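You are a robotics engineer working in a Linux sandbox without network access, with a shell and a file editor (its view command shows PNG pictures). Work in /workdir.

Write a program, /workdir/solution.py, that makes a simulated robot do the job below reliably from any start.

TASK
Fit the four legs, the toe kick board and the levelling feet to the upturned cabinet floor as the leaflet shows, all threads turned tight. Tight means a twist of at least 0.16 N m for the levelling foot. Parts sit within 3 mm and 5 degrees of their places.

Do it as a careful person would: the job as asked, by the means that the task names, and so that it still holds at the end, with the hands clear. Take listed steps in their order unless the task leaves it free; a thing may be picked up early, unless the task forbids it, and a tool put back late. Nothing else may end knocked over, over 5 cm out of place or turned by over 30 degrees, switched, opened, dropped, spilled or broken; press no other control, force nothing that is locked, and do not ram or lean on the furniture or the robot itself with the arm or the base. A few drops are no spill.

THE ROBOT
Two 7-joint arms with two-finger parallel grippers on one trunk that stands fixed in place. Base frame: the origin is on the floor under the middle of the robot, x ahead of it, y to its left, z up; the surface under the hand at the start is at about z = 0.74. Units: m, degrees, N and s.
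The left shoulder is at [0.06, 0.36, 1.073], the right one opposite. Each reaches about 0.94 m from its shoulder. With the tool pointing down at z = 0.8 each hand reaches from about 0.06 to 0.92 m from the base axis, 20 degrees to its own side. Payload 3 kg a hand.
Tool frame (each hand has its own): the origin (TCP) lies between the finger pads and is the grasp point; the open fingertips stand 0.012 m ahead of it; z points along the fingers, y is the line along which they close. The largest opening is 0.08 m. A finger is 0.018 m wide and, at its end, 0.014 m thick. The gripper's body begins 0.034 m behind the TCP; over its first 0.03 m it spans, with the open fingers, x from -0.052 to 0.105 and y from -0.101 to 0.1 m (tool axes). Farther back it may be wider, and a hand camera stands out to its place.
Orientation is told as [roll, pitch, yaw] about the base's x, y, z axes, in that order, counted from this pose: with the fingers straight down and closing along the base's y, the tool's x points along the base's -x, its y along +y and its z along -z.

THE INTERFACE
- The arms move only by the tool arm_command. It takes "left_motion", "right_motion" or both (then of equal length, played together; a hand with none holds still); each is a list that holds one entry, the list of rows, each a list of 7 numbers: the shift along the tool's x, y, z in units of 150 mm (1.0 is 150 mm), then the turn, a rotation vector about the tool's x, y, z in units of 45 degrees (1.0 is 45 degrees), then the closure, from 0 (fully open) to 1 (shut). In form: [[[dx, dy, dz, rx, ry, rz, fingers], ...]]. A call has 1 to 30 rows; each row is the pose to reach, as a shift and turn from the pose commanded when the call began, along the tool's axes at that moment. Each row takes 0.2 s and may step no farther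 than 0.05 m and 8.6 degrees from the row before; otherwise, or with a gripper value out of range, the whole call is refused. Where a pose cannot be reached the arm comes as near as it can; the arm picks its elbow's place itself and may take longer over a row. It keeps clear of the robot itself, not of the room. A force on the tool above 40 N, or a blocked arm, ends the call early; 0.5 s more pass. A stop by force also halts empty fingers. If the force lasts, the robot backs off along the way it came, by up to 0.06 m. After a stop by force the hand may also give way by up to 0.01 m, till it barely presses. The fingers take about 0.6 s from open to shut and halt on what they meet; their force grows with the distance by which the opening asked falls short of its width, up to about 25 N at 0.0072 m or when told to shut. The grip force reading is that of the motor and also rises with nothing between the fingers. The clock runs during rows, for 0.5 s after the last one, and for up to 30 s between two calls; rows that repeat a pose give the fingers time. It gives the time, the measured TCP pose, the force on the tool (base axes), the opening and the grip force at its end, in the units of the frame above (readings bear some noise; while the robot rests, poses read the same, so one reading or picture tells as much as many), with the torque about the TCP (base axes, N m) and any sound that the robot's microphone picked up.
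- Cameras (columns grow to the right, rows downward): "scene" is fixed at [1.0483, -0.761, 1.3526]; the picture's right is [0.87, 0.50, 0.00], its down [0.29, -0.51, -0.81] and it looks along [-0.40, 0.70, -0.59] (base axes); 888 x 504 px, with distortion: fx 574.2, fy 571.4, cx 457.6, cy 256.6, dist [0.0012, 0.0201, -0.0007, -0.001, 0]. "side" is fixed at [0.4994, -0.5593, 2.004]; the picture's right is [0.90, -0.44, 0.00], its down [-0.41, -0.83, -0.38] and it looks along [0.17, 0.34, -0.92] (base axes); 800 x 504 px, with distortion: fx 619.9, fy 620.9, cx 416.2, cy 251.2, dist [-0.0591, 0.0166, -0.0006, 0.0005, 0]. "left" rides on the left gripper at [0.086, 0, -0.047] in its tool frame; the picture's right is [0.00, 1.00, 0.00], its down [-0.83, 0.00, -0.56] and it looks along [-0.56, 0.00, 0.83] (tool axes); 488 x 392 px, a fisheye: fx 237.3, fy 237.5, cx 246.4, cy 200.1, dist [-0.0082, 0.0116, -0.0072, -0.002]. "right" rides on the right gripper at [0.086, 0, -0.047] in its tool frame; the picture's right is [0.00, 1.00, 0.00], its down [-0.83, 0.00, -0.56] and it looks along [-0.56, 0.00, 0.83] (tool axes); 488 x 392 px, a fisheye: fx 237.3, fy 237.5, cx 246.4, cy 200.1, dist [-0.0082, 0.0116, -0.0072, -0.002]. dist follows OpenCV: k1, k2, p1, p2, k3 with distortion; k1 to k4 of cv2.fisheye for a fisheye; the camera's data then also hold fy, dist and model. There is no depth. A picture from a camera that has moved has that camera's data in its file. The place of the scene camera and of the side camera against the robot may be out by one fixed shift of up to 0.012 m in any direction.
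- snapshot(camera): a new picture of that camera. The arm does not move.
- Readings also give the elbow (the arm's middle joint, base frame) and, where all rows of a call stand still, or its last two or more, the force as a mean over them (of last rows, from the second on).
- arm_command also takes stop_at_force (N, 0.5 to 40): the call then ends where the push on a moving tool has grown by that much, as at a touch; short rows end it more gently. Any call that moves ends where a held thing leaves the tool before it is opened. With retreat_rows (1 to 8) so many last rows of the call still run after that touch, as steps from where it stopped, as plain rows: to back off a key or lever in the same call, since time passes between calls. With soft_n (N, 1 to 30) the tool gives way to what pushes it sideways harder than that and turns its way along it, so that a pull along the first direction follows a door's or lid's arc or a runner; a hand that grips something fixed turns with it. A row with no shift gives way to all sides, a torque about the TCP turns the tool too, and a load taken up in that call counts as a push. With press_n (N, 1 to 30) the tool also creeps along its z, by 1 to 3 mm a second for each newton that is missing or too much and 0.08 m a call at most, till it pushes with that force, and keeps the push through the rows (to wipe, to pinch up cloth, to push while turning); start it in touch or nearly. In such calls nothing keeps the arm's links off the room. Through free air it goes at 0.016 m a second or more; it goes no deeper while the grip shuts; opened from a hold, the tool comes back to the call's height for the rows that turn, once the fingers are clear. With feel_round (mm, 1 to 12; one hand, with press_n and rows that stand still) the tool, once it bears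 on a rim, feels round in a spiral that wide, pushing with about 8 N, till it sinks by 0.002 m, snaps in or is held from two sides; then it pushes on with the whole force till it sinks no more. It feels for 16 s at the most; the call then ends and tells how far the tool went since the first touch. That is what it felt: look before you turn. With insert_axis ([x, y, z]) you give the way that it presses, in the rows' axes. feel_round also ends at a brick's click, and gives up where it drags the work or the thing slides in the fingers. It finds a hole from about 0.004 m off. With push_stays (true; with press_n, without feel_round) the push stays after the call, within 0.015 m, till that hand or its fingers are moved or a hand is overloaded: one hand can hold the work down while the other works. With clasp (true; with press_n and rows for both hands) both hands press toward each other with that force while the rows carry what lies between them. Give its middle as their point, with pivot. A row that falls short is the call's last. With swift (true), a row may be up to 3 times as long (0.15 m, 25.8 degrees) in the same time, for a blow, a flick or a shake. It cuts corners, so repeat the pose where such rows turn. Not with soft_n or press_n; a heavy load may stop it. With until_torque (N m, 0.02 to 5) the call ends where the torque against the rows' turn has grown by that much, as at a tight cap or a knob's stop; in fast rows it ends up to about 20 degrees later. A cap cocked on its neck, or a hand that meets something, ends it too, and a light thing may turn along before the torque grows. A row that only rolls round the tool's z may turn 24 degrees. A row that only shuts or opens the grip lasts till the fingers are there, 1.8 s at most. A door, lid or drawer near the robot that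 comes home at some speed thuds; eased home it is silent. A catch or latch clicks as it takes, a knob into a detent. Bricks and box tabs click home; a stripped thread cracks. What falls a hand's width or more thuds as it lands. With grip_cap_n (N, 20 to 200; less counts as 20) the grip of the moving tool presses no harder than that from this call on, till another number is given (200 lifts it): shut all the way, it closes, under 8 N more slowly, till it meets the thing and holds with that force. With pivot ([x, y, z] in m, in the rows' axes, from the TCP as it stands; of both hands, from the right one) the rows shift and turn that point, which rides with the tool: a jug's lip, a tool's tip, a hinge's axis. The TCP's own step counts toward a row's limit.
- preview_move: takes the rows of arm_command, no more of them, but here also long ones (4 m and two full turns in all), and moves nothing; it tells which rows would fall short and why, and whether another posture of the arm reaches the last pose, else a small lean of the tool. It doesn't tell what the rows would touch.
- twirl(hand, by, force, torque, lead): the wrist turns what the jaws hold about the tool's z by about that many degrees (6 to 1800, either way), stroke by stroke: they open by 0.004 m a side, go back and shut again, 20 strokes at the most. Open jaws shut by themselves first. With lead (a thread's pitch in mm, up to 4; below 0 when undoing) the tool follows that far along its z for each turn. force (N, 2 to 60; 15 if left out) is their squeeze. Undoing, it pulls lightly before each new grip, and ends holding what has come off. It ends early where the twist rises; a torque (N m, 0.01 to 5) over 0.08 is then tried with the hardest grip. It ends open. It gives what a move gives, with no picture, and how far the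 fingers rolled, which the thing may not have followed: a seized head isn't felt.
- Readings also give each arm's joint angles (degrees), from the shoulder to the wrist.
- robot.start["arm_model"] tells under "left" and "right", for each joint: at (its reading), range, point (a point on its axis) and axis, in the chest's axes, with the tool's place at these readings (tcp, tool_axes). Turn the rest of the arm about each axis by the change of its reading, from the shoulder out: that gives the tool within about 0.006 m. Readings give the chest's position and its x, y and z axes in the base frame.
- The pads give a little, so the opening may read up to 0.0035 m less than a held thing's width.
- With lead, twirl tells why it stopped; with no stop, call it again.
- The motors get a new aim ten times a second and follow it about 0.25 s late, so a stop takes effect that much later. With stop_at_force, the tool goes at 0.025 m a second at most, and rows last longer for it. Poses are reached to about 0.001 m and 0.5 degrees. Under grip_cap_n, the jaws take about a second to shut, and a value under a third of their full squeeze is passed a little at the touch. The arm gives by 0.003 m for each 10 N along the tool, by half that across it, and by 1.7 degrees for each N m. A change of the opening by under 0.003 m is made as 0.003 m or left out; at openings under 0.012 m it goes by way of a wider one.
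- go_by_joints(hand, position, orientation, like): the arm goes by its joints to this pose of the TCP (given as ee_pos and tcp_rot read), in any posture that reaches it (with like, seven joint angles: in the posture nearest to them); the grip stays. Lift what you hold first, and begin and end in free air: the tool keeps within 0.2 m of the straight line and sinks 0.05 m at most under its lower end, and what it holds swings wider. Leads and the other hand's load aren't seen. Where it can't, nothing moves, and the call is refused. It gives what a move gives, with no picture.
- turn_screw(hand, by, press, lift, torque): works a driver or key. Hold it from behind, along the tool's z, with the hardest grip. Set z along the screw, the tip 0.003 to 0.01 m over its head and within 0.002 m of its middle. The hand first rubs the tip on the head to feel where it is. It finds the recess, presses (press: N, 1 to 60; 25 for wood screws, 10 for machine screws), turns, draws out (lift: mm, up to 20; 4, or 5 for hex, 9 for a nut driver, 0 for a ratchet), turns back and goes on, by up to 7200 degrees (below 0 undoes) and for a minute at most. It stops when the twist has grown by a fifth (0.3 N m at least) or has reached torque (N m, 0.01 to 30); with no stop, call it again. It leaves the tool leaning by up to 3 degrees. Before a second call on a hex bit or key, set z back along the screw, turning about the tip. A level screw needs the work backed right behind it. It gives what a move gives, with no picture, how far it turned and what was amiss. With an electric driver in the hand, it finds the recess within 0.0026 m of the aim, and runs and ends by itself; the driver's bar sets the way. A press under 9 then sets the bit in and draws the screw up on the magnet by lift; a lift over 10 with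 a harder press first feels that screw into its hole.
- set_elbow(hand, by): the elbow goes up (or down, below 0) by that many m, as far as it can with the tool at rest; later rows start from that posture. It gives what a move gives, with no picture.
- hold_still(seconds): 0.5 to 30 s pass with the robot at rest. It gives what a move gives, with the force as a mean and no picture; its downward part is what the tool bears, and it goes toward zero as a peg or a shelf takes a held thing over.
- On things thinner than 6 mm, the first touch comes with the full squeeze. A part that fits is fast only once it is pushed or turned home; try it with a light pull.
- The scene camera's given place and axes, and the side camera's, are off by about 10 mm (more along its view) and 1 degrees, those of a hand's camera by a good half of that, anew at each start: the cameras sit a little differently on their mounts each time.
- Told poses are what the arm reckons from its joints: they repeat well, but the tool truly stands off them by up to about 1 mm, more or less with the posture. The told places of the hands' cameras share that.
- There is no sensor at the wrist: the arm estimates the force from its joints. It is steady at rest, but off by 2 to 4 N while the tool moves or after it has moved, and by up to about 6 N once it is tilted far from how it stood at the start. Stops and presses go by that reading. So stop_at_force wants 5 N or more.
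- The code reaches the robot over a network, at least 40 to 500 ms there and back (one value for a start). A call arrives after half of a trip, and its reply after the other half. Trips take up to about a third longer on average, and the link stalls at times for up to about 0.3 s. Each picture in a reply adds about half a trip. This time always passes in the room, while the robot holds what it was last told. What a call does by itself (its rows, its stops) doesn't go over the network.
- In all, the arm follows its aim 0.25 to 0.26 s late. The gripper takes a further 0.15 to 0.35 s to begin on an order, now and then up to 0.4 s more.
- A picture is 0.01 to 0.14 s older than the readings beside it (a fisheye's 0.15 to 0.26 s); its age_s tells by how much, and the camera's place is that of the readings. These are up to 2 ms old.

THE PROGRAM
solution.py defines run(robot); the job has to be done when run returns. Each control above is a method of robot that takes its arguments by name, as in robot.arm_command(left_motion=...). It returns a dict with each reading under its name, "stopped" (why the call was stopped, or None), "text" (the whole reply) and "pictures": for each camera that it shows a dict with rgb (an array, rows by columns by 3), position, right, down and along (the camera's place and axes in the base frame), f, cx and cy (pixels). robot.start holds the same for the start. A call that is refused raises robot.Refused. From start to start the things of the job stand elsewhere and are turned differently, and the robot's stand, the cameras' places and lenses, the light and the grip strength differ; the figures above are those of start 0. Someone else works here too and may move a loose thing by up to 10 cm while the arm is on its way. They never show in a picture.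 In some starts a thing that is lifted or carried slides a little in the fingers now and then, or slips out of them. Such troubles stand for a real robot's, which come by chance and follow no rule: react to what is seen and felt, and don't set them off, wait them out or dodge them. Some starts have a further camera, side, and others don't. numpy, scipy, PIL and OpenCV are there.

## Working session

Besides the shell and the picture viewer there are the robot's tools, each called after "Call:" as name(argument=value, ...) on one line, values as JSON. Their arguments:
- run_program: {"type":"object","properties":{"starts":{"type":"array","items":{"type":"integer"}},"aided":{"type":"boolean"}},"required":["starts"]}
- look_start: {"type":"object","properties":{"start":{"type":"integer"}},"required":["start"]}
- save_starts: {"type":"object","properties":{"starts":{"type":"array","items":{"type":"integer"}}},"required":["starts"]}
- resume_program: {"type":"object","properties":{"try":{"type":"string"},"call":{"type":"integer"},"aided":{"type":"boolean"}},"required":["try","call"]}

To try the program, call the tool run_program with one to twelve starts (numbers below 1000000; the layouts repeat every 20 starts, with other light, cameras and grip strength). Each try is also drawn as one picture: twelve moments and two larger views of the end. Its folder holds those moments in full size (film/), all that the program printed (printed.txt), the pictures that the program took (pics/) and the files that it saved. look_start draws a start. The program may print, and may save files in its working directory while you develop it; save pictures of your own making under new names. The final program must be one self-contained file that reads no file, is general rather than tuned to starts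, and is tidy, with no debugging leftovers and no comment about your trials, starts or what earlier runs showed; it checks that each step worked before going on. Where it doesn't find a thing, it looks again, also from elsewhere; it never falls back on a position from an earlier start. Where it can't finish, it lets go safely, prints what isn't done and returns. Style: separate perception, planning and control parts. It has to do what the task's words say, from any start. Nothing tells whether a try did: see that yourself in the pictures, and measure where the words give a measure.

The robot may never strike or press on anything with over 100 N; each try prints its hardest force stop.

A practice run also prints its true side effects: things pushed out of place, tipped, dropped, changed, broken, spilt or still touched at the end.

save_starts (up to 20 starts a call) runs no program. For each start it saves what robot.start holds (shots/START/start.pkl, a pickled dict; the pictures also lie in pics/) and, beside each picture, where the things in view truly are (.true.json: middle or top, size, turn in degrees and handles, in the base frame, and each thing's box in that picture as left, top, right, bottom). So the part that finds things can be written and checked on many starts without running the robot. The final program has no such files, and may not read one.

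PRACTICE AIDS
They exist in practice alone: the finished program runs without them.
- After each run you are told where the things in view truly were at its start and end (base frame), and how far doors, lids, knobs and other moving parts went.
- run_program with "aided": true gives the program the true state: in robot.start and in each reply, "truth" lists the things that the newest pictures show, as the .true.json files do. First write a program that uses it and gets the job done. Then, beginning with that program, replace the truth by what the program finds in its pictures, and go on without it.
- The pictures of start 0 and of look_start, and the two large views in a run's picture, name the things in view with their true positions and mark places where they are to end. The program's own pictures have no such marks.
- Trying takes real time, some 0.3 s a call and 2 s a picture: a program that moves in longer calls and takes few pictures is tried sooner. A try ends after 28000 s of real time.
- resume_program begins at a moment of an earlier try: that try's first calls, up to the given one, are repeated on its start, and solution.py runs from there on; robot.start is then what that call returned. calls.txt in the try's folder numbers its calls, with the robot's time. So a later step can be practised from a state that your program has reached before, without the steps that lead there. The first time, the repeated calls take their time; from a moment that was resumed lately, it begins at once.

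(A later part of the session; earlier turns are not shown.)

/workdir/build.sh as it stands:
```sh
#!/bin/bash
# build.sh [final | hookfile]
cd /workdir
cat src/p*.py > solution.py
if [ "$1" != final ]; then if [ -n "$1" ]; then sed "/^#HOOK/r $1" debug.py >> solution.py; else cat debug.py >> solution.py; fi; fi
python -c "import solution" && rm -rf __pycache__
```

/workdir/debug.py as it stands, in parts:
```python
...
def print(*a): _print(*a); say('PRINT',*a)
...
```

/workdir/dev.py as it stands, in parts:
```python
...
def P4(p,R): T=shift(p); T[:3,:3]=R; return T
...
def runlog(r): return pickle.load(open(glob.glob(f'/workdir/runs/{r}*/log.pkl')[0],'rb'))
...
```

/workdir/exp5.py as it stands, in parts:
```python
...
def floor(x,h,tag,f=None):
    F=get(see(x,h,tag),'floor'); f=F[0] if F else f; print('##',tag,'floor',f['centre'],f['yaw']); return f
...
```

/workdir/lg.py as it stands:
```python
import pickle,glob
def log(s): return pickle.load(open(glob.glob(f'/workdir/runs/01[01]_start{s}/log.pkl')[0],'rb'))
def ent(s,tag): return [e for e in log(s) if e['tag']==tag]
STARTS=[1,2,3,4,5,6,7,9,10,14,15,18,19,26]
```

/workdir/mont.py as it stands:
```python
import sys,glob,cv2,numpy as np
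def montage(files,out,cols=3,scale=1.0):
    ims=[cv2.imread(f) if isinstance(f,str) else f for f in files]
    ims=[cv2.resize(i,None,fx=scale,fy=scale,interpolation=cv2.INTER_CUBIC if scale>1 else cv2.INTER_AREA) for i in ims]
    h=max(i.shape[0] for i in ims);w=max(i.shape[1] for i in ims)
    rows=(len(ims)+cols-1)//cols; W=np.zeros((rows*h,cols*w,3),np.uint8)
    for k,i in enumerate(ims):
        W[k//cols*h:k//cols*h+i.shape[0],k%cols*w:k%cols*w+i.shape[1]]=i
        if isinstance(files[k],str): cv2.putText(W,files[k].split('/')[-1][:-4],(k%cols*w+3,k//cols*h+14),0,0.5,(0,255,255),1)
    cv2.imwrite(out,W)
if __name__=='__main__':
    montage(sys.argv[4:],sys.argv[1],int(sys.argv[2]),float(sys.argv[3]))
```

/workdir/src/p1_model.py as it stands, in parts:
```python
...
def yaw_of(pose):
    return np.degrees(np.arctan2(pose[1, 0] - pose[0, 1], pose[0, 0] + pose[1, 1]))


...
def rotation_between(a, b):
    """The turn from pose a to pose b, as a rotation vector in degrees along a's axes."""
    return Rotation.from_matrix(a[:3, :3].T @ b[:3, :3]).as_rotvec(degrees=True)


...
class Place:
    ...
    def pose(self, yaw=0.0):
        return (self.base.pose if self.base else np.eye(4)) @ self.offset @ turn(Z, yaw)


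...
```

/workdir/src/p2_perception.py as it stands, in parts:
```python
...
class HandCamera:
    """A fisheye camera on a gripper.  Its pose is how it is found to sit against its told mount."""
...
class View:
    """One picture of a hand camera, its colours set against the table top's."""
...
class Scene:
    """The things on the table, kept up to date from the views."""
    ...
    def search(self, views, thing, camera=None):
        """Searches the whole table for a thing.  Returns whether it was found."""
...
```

```bash
cd /workdir && cat src/p3_planning.py src/p4_control.py
```

```text
# =============================================================================================
# Planning
# =============================================================================================

WRIST_BACK, WRIST_OFFSET, WRIST_RADIUS, ARM_LENGTH = 0.207, 0.088, 0.06, 0.719
MOST_TILT, MOST_ROLL, LEAST_SPARE = 66, 150, 0.004
HAND_POINTS = surface_points(HAND_SOLIDS, 0.06)
FINGER_POINTS = surface_points(finger_solids(0.05), 0.06)


def tool_at(position, heading=0.0, tilt=0.0):
    """A tool pose whose fingers point down and, by the tilt, toward the heading."""
    return upright(position, heading) @ turn(Y, -tilt) @ TOOL_DOWN


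def raised(pose, metres):
    return shift(0, 0, metres) @ pose


class Reach:
    """Where an arm can take its tool.  The methods take one pose or many."""

    def __init__(self, shoulder):
        self.shoulder, self.side = shoulder, np.sign(shoulder[1])
        self.rest = tool_at(shoulder + (0.44, 0.09 * self.side, -0.02))

    def _inward(self, tools):
        """The direction across the tool in which the wrist stands off toward the shoulder."""
        along, back = tools[..., :3, 2], self.shoulder - tools[..., :3, 3]
        return unit(back - along * np.sum(back * along, axis=-1, keepdims=True))

    def wrist(self, tools):
        return tools[..., :3, 3] - WRIST_BACK * tools[..., :3, 2] + WRIST_OFFSET * self._inward(tools)

    def spare(self, tools):
        """By how much the arm could stretch farther."""
        return ARM_LENGTH - np.linalg.norm(self.wrist(tools) - self.shoulder, axis=-1)

    def roll(self, tools):
        """How far the last joint is from the middle of its range."""
        inward = self._inward(tools)
        sine, cosine = (np.sum(inward * tools[..., :3, axis], axis=-1) for axis in (1, 0))
        return wrap(np.degrees(np.arctan2(sine, cosine)) + 45 * self.side)

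    def heading(self, position):
        return np.degrees(np.arctan2(position[1] - self.shoulder[1], position[0] - self.shoulder[0]))

    def strain(self, tools):
        """How awkward tool poses are; inf where they are out of reach or meet the table."""
        tilt, spare, roll = angle_between(tools[..., :3, 2], -Z), self.spare(tools), self.roll(tools)
        lowest = [(tools[..., 2, :3] @ points.T).min(axis=-1) + tools[..., 2, 3] - TABLE_Z
                  for points in (FINGER_POINTS, HAND_POINTS)]
        possible = ((tilt < MOST_TILT) & (spare > LEAST_SPARE) & (np.abs(roll) < MOST_ROLL)
                    & (lowest[0] > 0.001) & (lowest[1] > 0.005)
                    & (self.wrist(tools)[..., 2] > TABLE_Z + WRIST_RADIUS))
        cost = (tilt / 25) ** 2 + ((roll - 45 * self.side) / 200) ** 2 + np.maximum(0.018 - spare, 0) / 0.02
        return np.where(possible, cost, np.inf)

    def between(self, start, goal, count=40):
        """Poses on the straight way between two, turning the way round that the last joint allows."""
        poses = []
        for share in np.linspace(0, 1, count):
            along = unit((1 - share) * start[:3, 2] + share * goal[:3, 2])
            pose = shift((1 - share) * start[:3, 3] + share * goal[:3, 3])
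            across = unit(np.cross(along, -X))
            pose[:3, :3] = np.column_stack([np.cross(across, along), across, along])
            roll = (1 - share) * self.roll(start) + share * self.roll(goal)
            poses.append(pose @ turn(Z, self.roll(pose) - roll))
        return np.array(poses)

    def vantages(self, centre):
        """Tool poses from which the camera sees a spot on the table from several sides."""
        poses = []
        for turned, tilt, height in ((80 * self.side, 0, 0.93), (0, 0, 0.99), (0, 28, 0.95), (-95 * self.side, 0, 0.93)):
            heading = self.heading(centre) + turned
            pose = tool_at(transform(upright([*centre[:2], height], heading), (-0.05 - 0.004 * tilt, 0, 0)), heading, tilt)
            while self.spare(pose) < 0.02:
                pose[:2, 3] += 0.01 * unit(self.shoulder - pose[:3, 3])[:2]
            poses.append(pose)
        return poses


# ---- Keeping clear of things

class Obstacles:
    """Points on the surfaces of some things."""

    surfaces = {kind: surface_points([solid for solid in solids if solid.half.min() > SKIN], 0.008)
                for kind, solids in SHAPES.items()}

    def __init__(self, things):
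        self.points = np.vstack([np.zeros((0, 3))] + [transform(thing.pose, self.surfaces[thing.kind])
                                                      for thing in things])

    def gap(self, solids, pose, most=0.1):
        """The distance to some solids at a pose, up to a limit."""
        low = np.min([solid.centre - solid.half for solid in solids], axis=0) - most
        high = np.max([solid.centre + solid.half for solid in solids], axis=0) + most
        points = transform(invert(pose), self.points)
        points = points[np.all((points > low) & (points < high), axis=1)]
        return min(signed_distance(solid, points).min(initial=most) for solid in solids)

    def admit(self, reach, tool, opening, margin=0.0007):
        """Whether the fingers, the hand and the wrist have room."""
        wide = margin + 0.005
        return (self.gap(finger_solids(opening), tool, margin) >= margin and self.gap(HAND_SOLIDS, tool, wide) >= wide
                and np.linalg.norm(self.points - reach.wrist(tool), axis=1).min(initial=1) > WRIST_RADIUS + margin)


def route(reach, start, goal, opening, obstacles, load=None):
    """Three stretches of waypoints: up, no higher than it takes to pass over everything; across; down."""
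    def passable(tool):
        if not obstacles.admit(reach, tool, opening, 0.012):
            return False
        if load is None:
            return True
        hanging = raised(tool @ invert(start) @ load.pose, -0.015)
        return (obstacles.gap(load.solids, hanging, 0.012) >= 0.012
                and transform(hanging, obstacles.surfaces[load.kind])[:, 2].min() > TABLE_Z + 0.012)

    crossing = reach.between(start, goal)
    for height in np.arange(min(start[2, 3], goal[2, 3]), 1.05, 0.01):
        crossing[:, 2, 3] = np.maximum(crossing[:, 2, 3], height)
        if all(map(passable, crossing[::2])):
            break
    return [[crossing[0]], list(crossing), [goal]]


# ---- Grasps, as tool poses in the frame of the part

# The approach is where the fingers shut; the hold is where the tool then is against the part.
Grasp = namedtuple("Grasp", "approach hold opening cost")
TILTS = [*range(-40, 41, 5), *range(-140, -45, 10), *range(50, 141, 10)]
FINGER_ROOM = 0.024


def round_grasps(point, width, backs, cost=0.0, headings=range(0, 360, 15), tilts=TILTS):
    """Grasps across a round body from all sides; backs tells what it costs to stay back by so much."""
    return [Grasp(pose, pose, min(width + FINGER_ROOM, FULL_OPENING), cost + extra)
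            for heading in headings for tilt in tilts for tool in [tool_at(point, heading, tilt)]
            for back, extra in backs.items() for pose in [tool @ shift(0, 0, -back)]]


def plate_grasps():
    """Grasps on the board's upper edge.  Taken askew, the plate turns flat to the pads as they shut."""
    grasps = []
    for x, heading, tilt, askew in itertools.product((0, -0.04, 0.04), (0, 180), (0, -15, 15), range(-45, 46, 9)):
        hold = tool_at((x, 0, BOARD_HEIGHT / 2 - 0.022 + 0.00015 * abs(tilt)), heading, tilt)
        approach = hold @ shift(0, 0, -0.004 * bool(askew)) @ turn(X, askew)
        grasps.append(Grasp(approach, hold, 0.04 + abs(askew) * 0.0008, abs(x) * 30 + abs(askew) / 9))
    return grasps


GRASPS = {
    "leg": round_grasps((0, 0, LEG_HEIGHT - 0.025), 2 * LEG_RADIUS, {0: 0, 0.003: 0.2, 0.006: 0.5}),
    "foot": (round_grasps((0, 0, FOOT_THICKNESS / 2), 2 * FOOT_RADIUS, {0: 0, 0.007: 0.1, 0.0095: 0.3, 0.012: 1})
             + round_grasps((0, 0, -0.013), 2 * STUD_RADIUS, {0: 0}, 1, tilts=range(-140, 141, 10))),
    "board": plate_grasps() + [
        grasp for x in (-0.105, 0.105)
        for grasp in round_grasps((x, -RING_OFFSET, np.mean(RING_Z)), 2 * RING_RADIUS, {0: 0, 0.004: 0.5}, 4, (-90, 90))],
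}


def floor_grasps(scene):
    """Grasps by which to draw the floor along: on each socket, or on the topmost part in it."""
    grasps = []
    for x, y in SOCKETS:
        point, width = (x, y, 0.02), SOCKET_WIDTH
        for part in scene.riders(scene.floor):
            seat = transform(invert(scene.floor.pose), part.pose[:3, 3])
            if part.kind != "board" and np.hypot(seat[0] - x, seat[1] - y) < 0.02:
                rise, radius = (LEG_HEIGHT - 0.03, LEG_RADIUS) if part.kind == "leg" else (FOOT_THICKNESS, FOOT_RADIUS)
                point, width = seat + rise * Z, 2 * radius
        grasps += round_grasps(point, width, {0: 0}, 20 * point[2] + 2 * y, QUARTER_TURNS, (0, -15, 15))
    return grasps


# ---- Choosing what goes where

Move = namedtuple("Move", "cost arm part grasp place yaw")

# By how much a part is tipped over when it is let go on the table, and by how much it then lies.
RESTS = {"leg": [(90, 90)], "foot": [(56, 56), (75, 56)], "board": [(-90, -90)]}


def lying(kind, spot, heading, tipped):
    """The pose of a part that touches the table at a spot, its lower end tipped toward a heading."""
    pose = upright([*spot, 0], heading - 90 * np.sign(tipped)) @ turn(X, tipped)
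    return raised(pose, TABLE_Z - transform(pose, Obstacles.surfaces[kind])[:, 2].min())


class Planner:
    """Chooses arms, grasps and places from what is believed about the scene."""

    def __init__(self, scene, arms):
        self.scene, self.arms = scene, arms

    @staticmethod
    def _within_reach(part, pose, places, arms, grasps):
        """The moves of a part from a pose (None: it is in the hand) to the places, the easiest first."""
        approaches, holds, _, costs = (np.array(column) for column in zip(*grasps))
        targets = [(arm, place, yaw) for arm in arms for place in places for yaw in place.yaws]
        picks = {arm: costs + (0 if pose is None else arm.reach.strain(pose @ approaches)) for arm in arms}
        table = np.full((len(targets), len(grasps)), np.inf)
        for row, (arm, place, yaw) in zip(table, targets):
            usable = np.isfinite(picks[arm])
            row[usable] = picks[arm][usable] + arm.reach.strain(place.pose(yaw) @ holds[usable])
        possible = np.flatnonzero(np.isfinite(table))
        for index in possible[np.argsort(table.flat[possible])]:
            arm, place, yaw = targets[index // len(grasps)]
            yield Move(table.flat[index], arm, part, grasps[index % len(grasps)], place, yaw)

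    def moves(self, part, places, pose=None, grasps=None):
        """The moves of a part to the places for which there is also room, the easiest first."""
        pose = part.pose if pose is None else pose
        riders = self.scene.riders(part)
        others = self.scene.known(part, *riders)
        before, after = Obstacles(others + riders + [part.at(pose)]), Obstacles(others)
        pickable, trials = {}, 0
        for move in self._within_reach(part, pose, places, self.arms, grasps or GRASPS[part.kind]):
            key, reach, grasp = (move.arm, id(move.grasp)), move.arm.reach, move.grasp
            if key not in pickable:
                pickable[key] = all(before.admit(reach, raised(pose @ grasp.approach, rise), grasp.opening)
                                    for rise in (0, 0.015, 0.03))
            if pickable[key]:
                if after.admit(reach, move.place.pose(move.yaw) @ grasp.hold, grasp.opening):
                    yield move
                trials += 1
                if trials > 400:
                    return

    def placing(self, move, places, hold):
        """The easiest way to one of the places for a part that is in the hand with this hold."""
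        grasp, obstacles = move.grasp._replace(hold=hold), Obstacles(self.scene.known(move.part))
        for option in self._within_reach(move.part, None, places, [move.arm], [grasp]):
            if obstacles.admit(move.arm.reach, option.place.pose(option.yaw) @ hold, grasp.opening):
                return option
        return None

    def next_moves(self, parts, places):
        """Moves that bring one of the parts to one of the places or nearer to that, the best first.

        Parts and places are paired so that no part is left with a place that no arm can take it to.
        """
        def least_cost(part, place):
            moves = self._within_reach(part, part.pose, [place], self.arms, GRASPS[part.kind])
            return next((move.cost for move in moves), 100)

        parts = sorted(parts, key=lambda part: part.pose[0, 3])
        for i, j in zip(*linear_sum_assignment([[least_cost(part, place) for place in places] for part in parts])):
            yield from itertools.islice(self.moves(parts[i], [places[j]]), 4)
        for part in parts:
            yield from itertools.islice(self.moves(part, places), 4)
        for part in parts:
            yield from self.detours(part, places)

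    def free_stands(self, kind):
        return [place for place in self.scene.stands[kind] if not self.scene.occupant(place)]

    def detours(self, part, places):
        """Moves that put a part in a stand or on the table so that it can be taken better from there."""
        stands = [stand for stand in self.free_stands(part.kind) if any(self.moves(part, places, stand.pose()))]
        for stand in stands:
            yield from itertools.islice(self.moves(part, [stand]), 4)
        for place, rest in itertools.islice(self.table_places(part), 24):
            moves = list(itertools.islice(self.moves(part, [place]), 2))
            if moves and any(self.moves(part, places + stands, rest)):
                yield from moves

    def table_places(self, part):
        """Places on the bare table where a part may be laid down, each with the pose that it comes to."""
        step, surface = 0.01, Obstacles.surfaces[part.kind]
        points = table_points(step)
        bare = self.scene.is_bare(points)
        for solid in part.solids:
            bare |= signed_distance(solid, transform(invert(part.pose), points)) < 0.03
        bare = cv2.erode(np.uint8(bare), np.ones((5, 5)), borderValue=0) > 0
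        obstacles, yaws = Obstacles(self.scene.known(part)), (0,) if part.kind == "board" else range(0, 360, 15)
        spots = points[::5, ::5, :2][bare[::5, ::5]]
        remoteness = np.linalg.norm(spots - part.pose[:2, 3], axis=1) + spots[:, 0]
        for spot, turned, (release, rest) in itertools.product(spots[np.argsort(remoteness)], (0, -50, 50),
                                                                RESTS[part.kind]):
            heading = min((arm.reach.heading(spot) for arm in self.arms), key=abs) + turned
            pose = lying(part.kind, spot, heading, rest)
            cells = np.clip(((transform(pose, surface) - SEARCH_CORNER)[:, :2] / step).astype(int), 0, np.array(bare.shape) - 1)
            if bare[cells[:, 0], cells[:, 1]].all() and obstacles.gap(part.solids, pose) > 0.03:
                yield Place(None, lying(part.kind, spot, heading, release), yaws), pose

    def socket_spare(self, floor_pose):
        """By how much the arms could stretch farther when working straight down at the farthest socket."""
        tools = np.array([tool_at(transform(floor_pose, (x, y, LEG_HEIGHT + 0.05))) for x, y in SOCKETS])
        return np.max([arm.reach.spare(tools) for arm in self.arms], axis=0).min()

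    def working_place(self):
        """The nearest place for the floor, square to the robot, with all sockets in reach and room around it."""
        floor, obstacles = self.scene.floor, Obstacles(self.scene.known(self.scene.floor))
        steps = sorted(itertools.product(np.arange(-0.25, 0.25, 0.005), repeat=2), key=lambda step: np.hypot(*step))
        for room in (0.075, 0.05, 0.02):
            for step in steps:
                pose = upright(floor.pose[:3, 3] + (*step, 0), -90)
                if self.socket_spare(pose) > 0.05 and obstacles.gap(floor.solids[:1], pose) > room:
                    return Place(None, pose)
        return None


# =============================================================================================
# Control
# =============================================================================================

SHIFT_UNIT, TURN_UNIT, ROWS_A_CALL, TURN_A_ROW = 0.15, 45.0, 22, 7.5


class Mishap(Exception):
    """A step went wrong in a way that another look and another try may mend."""


class Dropped(Mishap):
    """The part has left the fingers."""


def spaced(waypoints, step):
    """Evenly spaced poses along waypoints, from after the first to the last."""
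    turns = [rotation_between(a, b) for a, b in zip(waypoints, waypoints[1:])]
    efforts = np.cumsum([0] + [max(distance(a, b) / step, np.linalg.norm(turned) / TURN_A_ROW, 1e-6)
                               for a, b, turned in zip(waypoints, waypoints[1:], turns)])
    poses = []
    for index in np.interp(np.linspace(0, efforts[-1], int(efforts[-1]) + 2)[1:], efforts, range(len(efforts))):
        k = min(int(index), len(turns) - 1)
        share = index - k
        pose = waypoints[k] @ turn(turns[k], share * np.linalg.norm(turns[k]))
        pose[:3, 3] += share * (waypoints[k + 1][:3, 3] - waypoints[k][:3, 3])
        poses.append(pose)
    return poses


class Arm:
    """One arm with its gripper and its camera, and the part that it holds."""

    def __init__(self, robot, name):
        self.robot, self.name = robot, name
        self.reach = Reach(np.add(robot.start["chest position"], robot.start["arm_model"][name]["point"][0]))
        self.closure, self.load, self.hold = 0.0, None, None
        self._read(robot.start)
        self.camera = HandCamera(robot.start["pictures"][name], self.pose)

    def _read(self, reply):
        self.pose = shift(reply[self.name + "_ee_pos"])
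        self.pose[:3, :3] = Rotation.from_euler("xyz", reply[self.name + "_tcp_rot"], degrees=True).as_matrix()
        self.pose = self.pose @ TOOL_DOWN
        self.opening, self.stopped = reply[self.name + "_gripper_width"], reply.get("stopped") or ""
        if self.load:
            self.load.pose = self.pose @ invert(self.hold)
            if "left the tool" in self.stopped or self.opening < 0.004:
                raise Dropped(f"the {self.load.kind} left the fingers")

    def _motion(self, poses):
        rows = [[*transform(invert(self.pose), pose[:3, 3]) / SHIFT_UNIT,
                 *rotation_between(self.pose, pose) / TURN_UNIT, self.closure] for pose in poses]
        return {self.name + "_motion": [np.array(rows).tolist()]}

    def _command(self, poses, **options):
        self._read(self.robot.arm_command(**self._motion(poses), **options))

    def can_follow(self, waypoints):
        return "short" not in self.robot.preview_move(**self._motion(waypoints))["text"]

    def follow(self, stretches, step=0.035):
        """Goes through free air along stretches of waypoints, and comes to rest."""
        poses = [self.pose]
        for stretch in stretches:
            if any(distance(poses[-1], pose) > 0.002 for pose in stretch) or stretch is stretches[-1] or len(stretch) > 1:
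                poses += spaced([poses[-1], *stretch], step)
                poses.append(poses[-1])
        poses = poses[1:] + poses[-1:] * 2
        for part in np.array_split(poses, -(-len(poses) // ROWS_A_CALL)):
            self._command(part)
            if self.stopped:
                raise Mishap(f"the {self.name} arm was stopped: {self.stopped}")

    def go(self, goal, step=0.02):
        self.follow([[goal]], step)

    def feel_toward(self, waypoints, force):
        """Goes slowly along waypoints till the push grows by a force.  Returns whether it got there."""
        poses = spaced([self.pose, *waypoints], 0.01)
        for part in np.array_split(poses + poses[-1:], -(-len(poses) // ROWS_A_CALL)):
            self._command(part, stop_at_force=force)
            if self.stopped:
                return False
        return True

    def feel_for_hole(self, force):
        """Presses the held part down on a rim and feels round for the hole."""
        self._command([self.pose] * 3, press_n=force, feel_round=4, insert_axis=list(-self.pose[2, :3]))

    def wait(self, seconds):
        self._read(self.robot.hold_still(seconds=seconds))

    def aim_opening(self, width):
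        """Sets the opening that the fingers go to with the next motion."""
        self.closure = float(np.clip(1 - width / FULL_OPENING, 0, 1))

    def shut(self):
        """Shuts the fingers.  Returns whether something is between them."""
        self.aim_opening(0)
        self._command([self.pose])
        return self.opening > 0.006

    def take(self, part, hold):
        self.load, self.hold, part.place = part, hold, None

    def release(self, width=FULL_OPENING):
        self.load = None
        self.aim_opening(width)
        self._command([self.pose])

    def twirl(self, degrees, torque):
        """Screws in what is between the fingers.  Returns whether the twist rose to the torque."""
        lead = 1000 * THREAD_PITCH * float(np.sign(degrees))
        self._read(self.robot.twirl(hand=self.name, by=degrees, force=20, torque=torque, lead=lead))
        self.aim_opening(self.opening)
        return "torque" in self.stopped

    def look(self):
        view = View(self.camera, self.robot.snapshot(camera=self.name)["pictures"][self.name], self.opening)
        self.pose = view.told_tool
        if self.load:
            self.load.pose = self.pose @ invert(self.hold)
        return view
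```

```bash
cd /workdir && cat src/p5_job.py; cat dev.py
```

```text
# =============================================================================================
# The job
# =============================================================================================

HOVER = 0.055
TIGHTENING_TORQUE = 0.3
TRIES = 6
SEARCH_SPOTS = [(0.72, -0.2), (0.72, 0.1), (0.72, -0.5), (0.72, 0.35), (0.88, -0.3), (0.88, 0.2), (0.7, -0.7)]


class CannotGoOn(Exception):
    """The job cannot be finished."""


class Job:
    """The leaflet's steps: the legs, the board, the feet."""

    def __init__(self, robot):
        self.arms = [Arm(robot, "right"), Arm(robot, "left")]
        self.scene = Scene()
        self.planner = Planner(self.scene, self.arms)
        floor = self.scene.floor
        self.sockets = [Place(floor, shift(x, y, SOCKET_HEIGHT), QUARTER_TURNS, SPIGOT_LENGTH) for x, y in SOCKETS]
        self.board_place = Place(floor, shift(0, SOCKETS[0][1] + RING_OFFSET, BOARD_HEIGHT / 2),
                                 depth=SOCKET_HEIGHT + LEG_HEIGHT - BOARD_HEIGHT / 2 - RING_Z[0])
        self.threads = [Place(leg, shift(0, 0, LEG_HEIGHT + THREAD_LENGTH), ANY_TURN, STUD_LENGTH - THREAD_LENGTH)
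                        for leg in self.scene.legs]
        self.goals = {"leg": self.sockets, "board": [self.board_place], "foot": self.threads}
        self.working_place, self.tight = None, set()

    def do(self):
        self.survey()
        self.fill(self.scene.legs)
        self.fill([self.scene.board])
        self.fill(self.scene.feet)
        for foot in self.scene.feet:
            self.tighten(foot)

    # ---- Getting about

    def travel(self, arm, goal):
        """Takes an arm to a pose over whatever is in the way, the other arm being out of its way."""
        self.make_way(arm)
        self.pass_over(arm, goal)

    def pass_over(self, arm, goal):
        obstacles = Obstacles(self.scene.known(arm.load))
        arm.follow(route(arm.reach, arm.pose, goal, arm.opening, obstacles, arm.load))

    def make_way(self, arm=None):
        for other in self.arms:
            if other is not arm and distance(other.pose, other.reach.rest) > 0.02:
                self.pass_over(other, other.reach.rest)

    def nearest_arm(self, position):
        return max(self.arms, key=lambda arm: arm.reach.spare(tool_at([*position[:2], 0.9])))

    # ---- Looking

    def look(self, arm):
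        self.scene.views.append(arm.look())
        return self.scene.views[-1]

    def look_around(self, arm, spot):
        views = []
        arm.aim_opening(FULL_OPENING)
        for pose in arm.reach.vantages(spot):
            self.travel(arm, pose)
            views.append(self.look(arm))
        return views

    def survey(self):
        """Finds out how each camera sits on its hand, and where everything is."""
        scene = self.scene
        views = [view for arm in self.arms for view in self.calibrate(arm)]
        for thing in (scene.rack, scene.board):
            if not scene.search(views, thing):
                self.find(thing)
        scene.take_stock(views, scene.legs)
        scene.take_stock(views, scene.feet)
        scene.holder.pose = scene.board.pose
        if not (scene.refit(views, [scene.holder]) or scene.search(views, scene.holder)):
            self.find(scene.holder)
        scene.note_place(scene.board, scene.stands["board"])
        self.working_place = self.planner.working_place()
        if self.working_place is None:
            raise CannotGoOn("there is no room for the cabinet floor within reach")

    def calibrate(self, arm):
        floor = self.scene.floor
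        for spot in ([] if floor.pose is None else [floor.pose[:2, 3]]) + SEARCH_SPOTS:
            views = self.look_around(arm, spot)
            if self.scene.search(views, floor, arm.camera):
                return views
        raise CannotGoOn("the cabinet floor is not to be seen")

    def find(self, thing):
        """Looks for a thing where it was last, then all over the table."""
        spots = list(SEARCH_SPOTS)
        if thing.pose is not None:
            last = thing.pose[:2, 3]
            spots = [last] + sorted(spots, key=lambda spot: np.linalg.norm(spot - last))
        thing.place = None
        for spot in spots:
            if self.scene.search(self.look_around(self.nearest_arm(spot), spot), thing):
                if thing.kind in self.goals:
                    self.scene.note_place(thing, self.goals[thing.kind] + self.scene.stands[thing.kind])
                return
        raise CannotGoOn(f"a {thing.kind} is not to be found")

    def confirm(self, view, thing):
        """Corrects the poses of a thing and of what it sits on.  What isn't there is looked for anew."""
        bases = [thing]
        while bases[0].place and bases[0].place.base:
            bases.insert(0, bases[0].place.base)
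        for base in bases:
            if not self.scene.refit([view], [base]):
                raise Astray(base)

    # ---- The floor

    def bring_floor_within_reach(self):
        """Draws the floor to where the hands can work straight down at all four sockets."""
        floor, goal = self.scene.floor, self.working_place.pose()
        for _ in range(TRIES):
            if (self.planner.socket_spare(floor.pose) > 0.03 and distance(floor.pose, goal) < 0.02
                    and abs(wrap(yaw_of(floor.pose) - yaw_of(goal))) < 6):
                return
            move = self.first_possible(self.planner.moves(floor, [self.working_place], grasps=floor_grasps(self.scene)))
            self.attempt(self.draw_floor, move)
        raise CannotGoOn("the cabinet floor would not come within reach")

    def draw_floor(self, move):
        arm, floor = move.arm, move.part
        self.grasp(move)
        hold, start, goal = invert(floor.pose) @ arm.pose, floor.pose, move.place.pose()
        arm.feel_toward([pose @ hold for pose in spaced([start, goal], 0.01)], 25)
        self.scene.move(floor, arm.pose @ invert(hold))
        self.let_go(move)

    # ---- Carrying a part to its place

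    def fill(self, parts):
        """Brings each of some parts of one kind to a place of its own."""
        places = self.goals[parts[0].kind]
        for _ in range(len(parts) + 2 * TRIES):
            for part in parts:
                if part.pose is None:
                    self.find(part)
            loose = [part for part in parts if part.place not in places]
            if not loose:
                return
            self.bring_floor_within_reach()
            free = [place for place in places if not self.scene.occupant(place)]
            self.attempt(self.carry, self.first_possible(self.planner.next_moves(loose, free)))
        raise CannotGoOn(f"a {parts[0].kind} would not go into its place")

    def first_possible(self, moves):
        """The first of some moves whose poses the arm says that it reaches."""
        for move in moves:
            arm = move.arm
            self.make_way(arm)
            pick, put = move.part.pose @ move.grasp.approach, move.place.pose(move.yaw) @ move.grasp.hold
            stops = [arm.pose, raised(pick, HOVER), pick, raised(put, move.place.depth + HOVER), put]
            if arm.can_follow([pose for a, b in zip(stops, stops[1:]) for pose in arm.reach.between(a, b, 6)[1:]]):
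                return move
        raise CannotGoOn("a part lies where no hand can take it")

    def attempt(self, step, move):
        """Tries a step; after a mishap, frees the hand and finds out where things are now."""
        arm = move.arm
        try:
            step(move)
        except Mishap as mishap:
            print("Trying again:", mishap)
            lost = {getattr(mishap, "thing", move.part), arm.load} - {None}
            if arm.load and not isinstance(mishap, Dropped):
                self.put_down(arm)
            arm.release(min(arm.opening + FINGER_ROOM, FULL_OPENING))
            arm.go(raised(arm.pose, HOVER))
            for thing in sorted(lost, key=self.scene.things.index):
                self.find(thing)

    def put_down(self, arm):
        """Lowers what a hand holds till it rests on something."""
        try:
            arm.feel_toward([raised(arm.pose, TABLE_Z - arm.pose[2, 3])], 8)
        except Dropped:
            pass

    def grasp(self, move):
        """Hovers over a thing, looks where it is now, goes down around it and shuts the fingers."""
        arm, part, approach = move.arm, move.part, move.grasp.approach
        arm.aim_opening(move.grasp.opening)
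        self.travel(arm, raised(part.pose @ approach, HOVER))
        for _ in range(3):
            before = part.pose
            self.confirm(self.look(arm), part)
            goal = part.pose @ approach
            arm.go(raised(goal, HOVER))
            if distance(before, part.pose) < 0.005:
                break
        if not (arm.feel_toward([goal], 10) or arm.feel_toward([goal], 12)) and distance(arm.pose, goal) > 0.004:
            raise Mishap(f"the fingers met something at the {part.kind}")
        if not arm.shut():
            raise Mishap(f"the fingers missed the {part.kind}")

    def carry(self, move):
        arm, part = move.arm, move.part
        self.grasp(move)
        depth = part.place.depth if part.place else 0.02
        square = move.grasp.approach is move.grasp.hold
        arm.take(part, invert(part.pose) @ arm.pose if square else move.grasp.hold)
        arm.go(raised(arm.pose, depth + 0.015), step=0.008)
        self.check_hold(arm, self.look(arm), spigot=True)
        places = [move.place] + [place for place in self.goals[part.kind] + self.scene.stands[part.kind]
                                 if not self.scene.occupant(place)]
        move = next(filter(None, (self.planner.placing(move, [place], arm.hold) for place in places)), None)
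        if move is None:
            raise Mishap(f"the {part.kind} cannot be put anywhere as it is held")
        if move.place.base:
            self.insert(move)
        else:
            self.travel(arm, raised(move.place.pose(move.yaw) @ arm.hold, 0.03))
            self.check_hold(arm, self.look(arm))
            arm.feel_toward([raised(move.place.pose(move.yaw) @ arm.hold, -0.001)], 8)
            raise Mishap("laid down")
        self.let_go(move)

    def check_hold(self, arm, view, spigot=False):
        """Sees how the part lies in the fingers now."""
        part = arm.load
        if not self.scene.refit_held(view, part):
            arm.wait(0.5)
            raise Mishap(f"the {part.kind} does not lie in the fingers as it should")
        if spigot and part.kind == "leg":
            self.scene.refit_spigot(view, part)
        arm.hold = invert(part.pose) @ arm.pose

    def insert(self, move):
        """Lines a held part up over its place by sight and pushes it home."""
        arm, part, place = move.arm, move.part, move.place

        def above(height):
            return raised(place.pose(move.yaw) @ arm.hold, height)

        def line_up(height):
            view = self.look(arm)
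            self.check_hold(arm, view)
            self.confirm(view, place.base)
            arm.go(above(height))

        def short_of_home():
            return part.pose[2, 3] - place.pose()[2, 3]

        self.travel(arm, above(place.depth + 0.03))
        line_up(place.depth + 0.006)
        for attempt in range(4):
            line_up(place.depth + 0.003)
            for force in (10, 15):
                arm.feel_toward([above(-0.002)], force)
                if short_of_home() < 0.002:
                    break
            else:
                self.check_hold(arm, self.look(arm))
                if attempt and short_of_home() > 0.004:
                    arm.feel_for_hole(15)
            if short_of_home() < 0.003:
                part.place = place
                return
            arm.go(above(place.depth + 0.006), step=0.008)
        raise Mishap(f"the {part.kind} would not go in")

    def let_go(self, move):
        """Opens the fingers, draws back and sees that the thing stayed as it was put."""
        arm = move.arm
        arm.release(move.grasp.opening)
        arm.go(raised(arm.pose, HOVER))
        self.confirm(self.look(arm), move.part)

    # ---- Tightening

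    def tighten(self, foot):
        leg = foot.place.base
        arm = self.nearest_arm(foot.pose[:3, 3]) if self.arms[0].reach.spare(tool_at(foot.pose[:3, 3])) < 0.02 else self.arms[0]
        stopped = False
        for _ in range(TRIES):
            top = transform(foot.pose, (0, 0, FOOT_THICKNESS))
            arm.aim_opening(0.074)
            self.travel(arm, raised(tool_at(top, arm.reach.heading(top)), 0.04))
            self.confirm(self.look(arm), foot)
            left = transform(invert(leg.pose), foot.pose[:3, 3])[2] - LEG_HEIGHT
            print("left", left, stopped)
            if stopped and left < 0.0025:
                self.tight.add(foot)
                return
            top = transform(leg.place.pose(), (0, 0, LEG_HEIGHT + max(left, 0) + FOOT_THICKNESS))
            goal = tool_at(top, arm.reach.heading(top))
            arm.go(raised(goal, 0.02))
            arm.feel_toward([goal], 10)
            stopped = arm.twirl(720, TIGHTENING_TORQUE)
            foot.pose = shift(arm.pose[:3, 3] - foot.pose[:3, 3] - FOOT_THICKNESS * Z) @ foot.pose
            arm.go(raised(arm.pose, 0.03))
        raise CannotGoOn("a foot would not turn tight")


class Astray(Mishap):
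    """A thing is not where it was believed to be."""

    def __init__(self, thing):
        super().__init__(f"the {thing.kind} is not where it was")
        self.thing = thing


def run(robot):
    job = Job(robot)
    try:
        job.do()
    except CannotGoOn as reason:
        print("Not done:", reason)
    job.make_way()
import glob,numpy as np,cv2,time
for f in sorted(glob.glob('/workdir/src/p*.py')): exec(compile(open(f).read(),f,'exec'))
import mont
from lg import *
np.set_printoptions(precision=2,suppress=True,linewidth=170)
def P4(p,R): T=shift(p); T[:3,:3]=R; return T
def mkview(cams,e):
    if e['h'] not in cams: cams[e['h']]=HandCamera(e['pic'],P4(e['p'],e['R']))
    v=View(cams[e['h']],e['pic'],e['w']); v.rgb=e['pic']['rgb']; return v
def from_truth(T):
    out=[]
    for t in T:
        n=t['name']; c=np.array(t['centre']); P=upright(c,t['yaw'])
        if t['tilt']>20: continue
        if 'floor' in n: out.append(Thing('floor',P@shift(0,0,-.002)))
        if 'leg' in n: out.append(Thing('leg',P@shift(0,0,-.028)))
        if 'foot' in n: out.append(Thing('foot',P@shift(0,0,.0053)))
        if 'board' in n: out.append(Thing('board',P@shift(0,.028,0)))
    return out+[Thing('rack',upright([.76,.1,.77])),Thing('holder',upright([.76,-.5,.74]))]
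def draw(v,scene,things=None,s=2,grip=False):
    im=cv2.resize((255*(v.rgb/255.)**.7).astype('uint8'),None,fx=s,fy=s,interpolation=cv2.INTER_CUBIC)[...,::-1].copy()
    for t in things or scene:
        e=visible_edges(v,t,scene)
        if not len(e.points): continue
        o,k=measure_edges(v,e,2)
        for u,g in zip(e.pixels,k&(abs(o)<1.3)): cv2.circle(im,tuple(int(x) for x in ((u+.5)*s-.5)*4),3,(0,255,255) if g else (0,0,255),-1,cv2.LINE_AA,2)
    if grip:
        for so in v.gripper.solids:
            P=outline(so,transform(invert(v.gripper.pose),v.pose[:3,3]),.002)[0]
            for u in v.project(transform(v.gripper.pose,P)): cv2.circle(im,tuple(int(x) for x in u*s),1,(255,0,0),-1)
    return im

def calcams(s):
    import pickle
    C=pickle.load(open('/workdir/cal.pkl','rb'))[s]; D=pickle.load(open('/workdir/dims.pkl','rb'))[1]; cams={}
    for e in log(s):
        if e['h'] not in cams: cams[e['h']]=HandCamera(e['pic'],P4(e['p'],e['R'])); cams[e['h']].pose=D.get((s,e['h']),C[e['h']])
    return cams
import pickle
def runlog(r): return pickle.load(open(glob.glob(f'/workdir/runs/{r}*/log.pkl')[0],'rb'))
KINDS=['floor','rack','holder','board']+['leg']*4+['foot']*4
_CAMS={}
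def rv(L,i):
    e=L[i]; key=(id(L),e['h'])
    if key not in _CAMS: _CAMS[key]=HandCamera(e['pic'],P4(e['p'],e['R']))
    c=_CAMS[key]; c.pose=[x for x in L if x['h']==e['h']][-1]['cam']
    v=View(c,e['pic'],e['w']); v.rgb=e['pic']['rgb']; return v
def rscene(L,i): return [Thing(k,p) for k,p in zip(KINDS,L[i]['poses'])]
def show(L,ids,out='pics/m.png',cols=3,s=1.2,grip=False,nxt=0):
    mont.montage([draw(rv(L,i),[t for t in rscene(L,min(i+nxt,len(L)-1)) if t.pose is not None],s=s,grip=grip) for i in ids],out,cols,1.0)
```

View /workdir/start0/pics/000_scene.png

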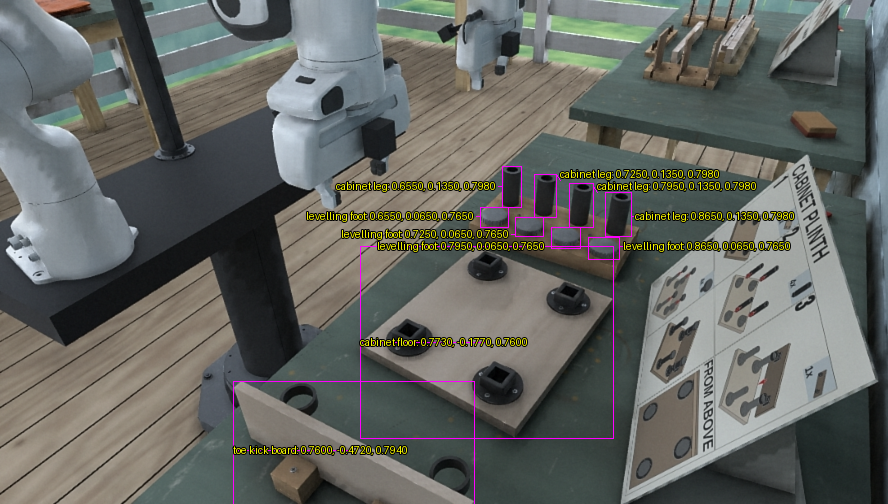

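```bash
cd /workdir && sed -i 's/^PAD_BORDER = .*/PAD_BORDER = (0.0088, 0.0093, -0.0052)/' src/p2_perception.py && cat t4.py && cat t5.py && cat lg.py && ls runs runs/013_start3
```

```text
from dev import *
L=runlog('013_start3'); V=[rv(L,i) for i in range(27,31)]; S=rscene(L,27); leg=S[7]; known=[t for t in S if t is not leg]
c=np.array([.832,-.022,.757])
for v in V:
    u=v.project(c+np.array([[0,0,0],[0,0,.012],[0,.01,0],[0,-.01,0]])).astype(int); print(v.tones[u[:,1],u[:,0]].round(2).tolist(),v.likeness('black')[u[:,1],u[:,0]].round(2))
P=likely_poses(leg,V,known,5)
for p in P+[end_for_end(leg,p) for p in P[:2]]:
    q=best_fit(leg,[p],V,known); print(transform(p,(0,0,.028))*1e3,p[:3,2],'->',round(q,2),transform(leg.pose,(0,0,.028))*1e3,leg.pose[:3,2])
best_fit(leg,P+[end_for_end(leg,p) for p in P],V,known)
ims=[]
for v in V:
    u=v.project(c).astype(int); x,y=np.clip(u-50,0,None); ims.append(draw(v,S,[leg],s=4)[y*4:y*4+400,x*4:x*4+400])
for v in V:
    u=v.project(c).astype(int); x,y=np.clip(u-50,0,None); ims.append(cv2.cvtColor(cv2.resize(np.uint8(240*v.likeness('black')[y:y+100,x:x+100]),None,fx=4,fy=4),cv2.COLOR_GRAY2BGR))
mont.montage(ims,'pics/m.png',4,1)
from dev import *
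import dev
# pad border from the good mounts
D=pickle.load(open('dims.pkl','rb'))[1]
for it in range(2):
  R=[]
  for s in(1,2,3,5,6,10,18,19):
    cams=calcams(s)
    for h in cams:
        o=[]
        for e in [e for e in log(s) if e['h']==h and e['tag'].endswith('pre')][:3]:
            v=mkview(cams,e); ed=pad_edges(v); off,ok=measure_edges(v,ed,6); T=v.gripper.pose; side=np.repeat([-1,1],24)
            J=np.column_stack([edge_motion(v,ed,[slide(T[:3,1],.001)])[:,0]*side,edge_motion(v,ed,[slide(T[:3,2],.001)])[:,0]*(np.arange(48)%2),edge_motion(v,ed,[slide(T[:3,1],.001)])[:,0]])
            x=np.linalg.lstsq(J[ok],off[ok],rcond=None)[0]; o.append([*x,ok.mean(),np.std((off-J@x)[ok])])
        R.append(np.mean(o,0))
  R=np.array(R); print(R.T); m=R.mean(0); dev.PAD_BORDER=(.0088,dev.PAD_BORDER[1]+m[0]/1e3,dev.PAD_BORDER[2]+m[1]/1e3); print(dev.PAD_BORDER)
import pickle,glob
def log(s): return pickle.load(open(glob.glob(f'/workdir/runs/01[01]_start{s}/log.pkl')[0],'rb'))
def ent(s,tag): return [e for e in log(s) if e['tag']==tag]
STARTS=[1,2,3,4,5,6,7,9,10,14,15,18,19,26]
runs:
002_start11
003_start0
004_start0
005_start0
006_start0
007_start0
008_start0
009_start0
010_start1
010_start2
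010_start3
010_start4
010_start5
010_start6
011_start10
011_start14
011_start15
011_start18
011_start19
011_start26
011_start7
011_start9
012_start3
013_start3

runs/013_start3:
calls.txt
film
film.png
log.pkl
out.txt
pics
printed.txt
solution.py
```

```bash
cd /workdir && cat > t6.py <<'E'
from dev import *
import sys
L=runlog(sys.argv[1]); sc=Scene()
T={t['name']:t for e in L[:8] for t in e['truth']}
for h,ids in (('right',range(0,4)),('left',range(4,8))):
    cam=HandCamera(L[ids[0]]['pic'],P4(L[ids[0]]['p'],L[ids[0]]['R']))
    V=[View(cam,L[i]['pic'],L[i]['w']) for i in ids]; sc.views.extend(V)
    t=time.time(); sc.floor.pose=None; ok=sc.search(V,sc.floor,cam)
    print(h,ok,sc.floor.pose[:3,3]*1e3,yaw_of(sc.floor.pose),T['cabinet floor']['centre'],T['cabinet floor']['yaw'],cam.pose[:3,3]*1e3,rotation_between(np.eye(4),cam.pose),time.time()-t)
    print([ (v.gripper.pose[:3,3]-v.told_tool[:3,3])*1e3 for v in V])
E
python t6.py 013_start3
```

```text
right True [ 763.85 -151.08  758.3 ] -102.26607924619012 [0.764, -0.153, 0.76] -103.0 [-2.36 -4.58  3.98] [ 0.26 -0.11 -0.18] 4.307219743728638
[array([ 0.22,  0.97, -0.06]), array([-0.07,  0.31, -0.12]), array([-0.62, -0.12, -0.2 ]), array([ 0.53, -1.11,  0.07])]
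left True [ 765.23 -151.84  758.35] -102.54559954688513 [0.764, -0.153, 0.76] -103.0 [ 0.95 -0.16 -1.84] [-0.69  0.   -0.65] 4.574073314666748
[array([ 0.13,  0.63, -0.49]), array([ 0.16,  0.06, -0.2 ]), array([ 0.46, -0.43,  0.24]), array([-0.75, -0.25,  0.11])]
```

```bash
cd /workdir && ./build.sh
```

```text
(no output)
```

Call:
run_program(starts=[1,2], aided=true)

```text
start 1: the program crashed; ended at 451 s after 231 calls; force stops 0; side effects: none; picture: runs/014_start1/film.png
truly, at the start (base frame, m): cabinet floor middle [0.788, -0.225, 0.76], turned -88.0 degrees; cabinet leg middle [0.655, 0.135, 0.798], turned -90.0 degrees; cabinet leg middle [0.725, 0.135, 0.798], turned -90.0 degrees; cabinet leg middle [0.795, 0.135, 0.798], turned -90.0 degrees; cabinet leg middle [0.865, 0.135, 0.798], turned -90.0 degrees; toe kick board middle [0.76, -0.473, 0.794], turned 180.0 degrees; levelling foot middle [0.655, 0.065, 0.765], turned -90.0 degrees; levelling foot middle [0.725, 0.065, 0.765], turned -90.0 degrees; levelling foot middle [0.795, 0.065, 0.765], turned -90.0 degrees; levelling foot middle [0.865, 0.065, 0.765], turned -90.0 degrees
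truly, at the end (base frame, m): cabinet floor middle [0.702, -0.218, 0.76], turned -91.0 degrees; cabinet leg middle [0.625, -0.322, 0.808], turned -92.0 degrees; cabinet leg middle [0.775, -0.324, 0.808], turned -91.0 degrees; cabinet leg middle [0.629, -0.111, 0.808], turned -91.0 degrees; cabinet leg middle [0.779, -0.114, 0.808], turned -91.0 degrees; toe kick board middle [0.79, -0.22, 0.804], turned -91.0 degrees; levelling foot middle [0.775, -0.324, 0.86], turned -31.0 degrees; levelling foot middle [0.625, -0.322, 0.86], turned -122.0 degrees; levelling foot middle [0.629, -0.111, 0.86], turned -121.0 degrees; levelling foot middle [0.779, -0.114, 0.86], turned -91.0 degrees; leaflet middle [1.147, -0.189, 0.873], turned -92.0 degrees
Trying again: the leg is not where it was
Traceback (most recent call last):
  File "solution.py", line 1599, in run
    try: _run(_R(robot))
         ~~~~^^^^^^^^^^^
  File "solution.py", line 1536, in run
    job.do()
    ~~~~~~^^
  File "solution.py", line 1255, in do
    self.tighten(foot)
    ~~~~~~~~~~~~^^^^^^
  File "solution.py", line 1509, in tighten
    self.confirm(self.look(arm), foot)
    ~~~~~~~~~~~~^^^^^^^^^^^^^^^^^^^^^^
  File "solution.py", line 1336, in confirm
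    raise Astray(base)
<run_path>.Astray: the leg is not where it was

start 2: the program crashed; ended at 493 s after 237 calls; force stops 1, the hardest at 69 N; side effects: cl kick is still touched; picture: runs/014_start2/film.png
truly, at the start (base frame, m): cabinet floor middle [0.752, -0.207, 0.76], turned -85.0 degrees; cabinet leg middle [0.655, 0.135, 0.798], turned -90.0 degrees; cabinet leg middle [0.725, 0.135, 0.798], turned -90.0 degrees; cabinet leg middle [0.795, 0.135, 0.798], turned -90.0 degrees; cabinet leg middle [0.865, 0.135, 0.798], turned -90.0 degrees; toe kick board middle [0.76, -0.473, 0.794], turned 180.0 degrees; levelling foot middle [0.655, 0.065, 0.765], turned -90.0 degrees; levelling foot middle [0.725, 0.065, 0.765], turned -90.0 degrees; levelling foot middle [0.795, 0.065, 0.765], turned -90.0 degrees; levelling foot middle [0.865, 0.065, 0.765], turned -90.0 degrees
truly, at the end (base frame, m): cabinet floor middle [0.7, -0.213, 0.76], turned -90.0 degrees; cabinet leg middle [0.625, -0.318, 0.808], turned -91.0 degrees; cabinet leg middle [0.775, -0.318, 0.808], turned -90.0 degrees; cabinet leg middle [0.626, -0.108, 0.808], turned -90.0 degrees; cabinet leg middle [0.775, -0.108, 0.808], turned -90.0 degrees; toe kick board middle [0.787, -0.213, 0.804], turned -90.0 degrees; levelling foot middle [0.775, -0.318, 0.86], turned -126.0 degrees; levelling foot middle [0.625, -0.318, 0.86], turned -120.0 degrees; levelling foot middle [0.626, -0.108, 0.86], turned -120.0 degrees; levelling foot middle [0.775, -0.108, 0.86], turned -90.0 degrees; leaflet middle [1.086, -0.141, 0.873], turned -80.0 degrees
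Trying again: the leg is not where it was
Traceback (most recent call last):
  File "solution.py", line 1599, in run
    try: _run(_R(robot))
         ~~~~^^^^^^^^^^^
  File "solution.py", line 1536, in run
    job.do()
    ~~~~~~^^
  File "solution.py", line 1255, in do
    self.tighten(foot)
    ~~~~~~~~~~~~^^^^^^
  File "solution.py", line 1508, in tighten
    self.travel(arm, raised(tool_at(top, arm.reach.heading(top)), 0.04))
    ~~~~~~~~~~~^^^^^^^^^^^^^^^^^^^^^^^^^^^^^^^^^^^^^^^^^^^^^^^^^^^^^^^^^
  File "solution.py", line 1262, in travel
    self.pass_over(arm, goal)
    ~~~~~~~~~~~~~~^^^^^^^^^^^
  File "solution.py", line 1266, in pass_over
    arm.follow(route(arm.reach, arm.pose, goal, arm.opening, obstacles, arm.load))
    ~~~~~~~~~~^^^^^^^^^^^^^^^^^^^^^^^^^^^^^^^^^^^^^^^^^^^^^^^^^^^^^^^^^^^^^^^^^^^^
  File "solution.py", line 1165, in follow
    raise Mishap(f"the {self.name} arm was stopped: {self.stopped}")
<run_path>.Mishap: the right arm was stopped: stopped in row 17 (right hand): the force on the tool passed its limit at 69 N (the readings are from after the stop); the commanded pose is now the measured one
```

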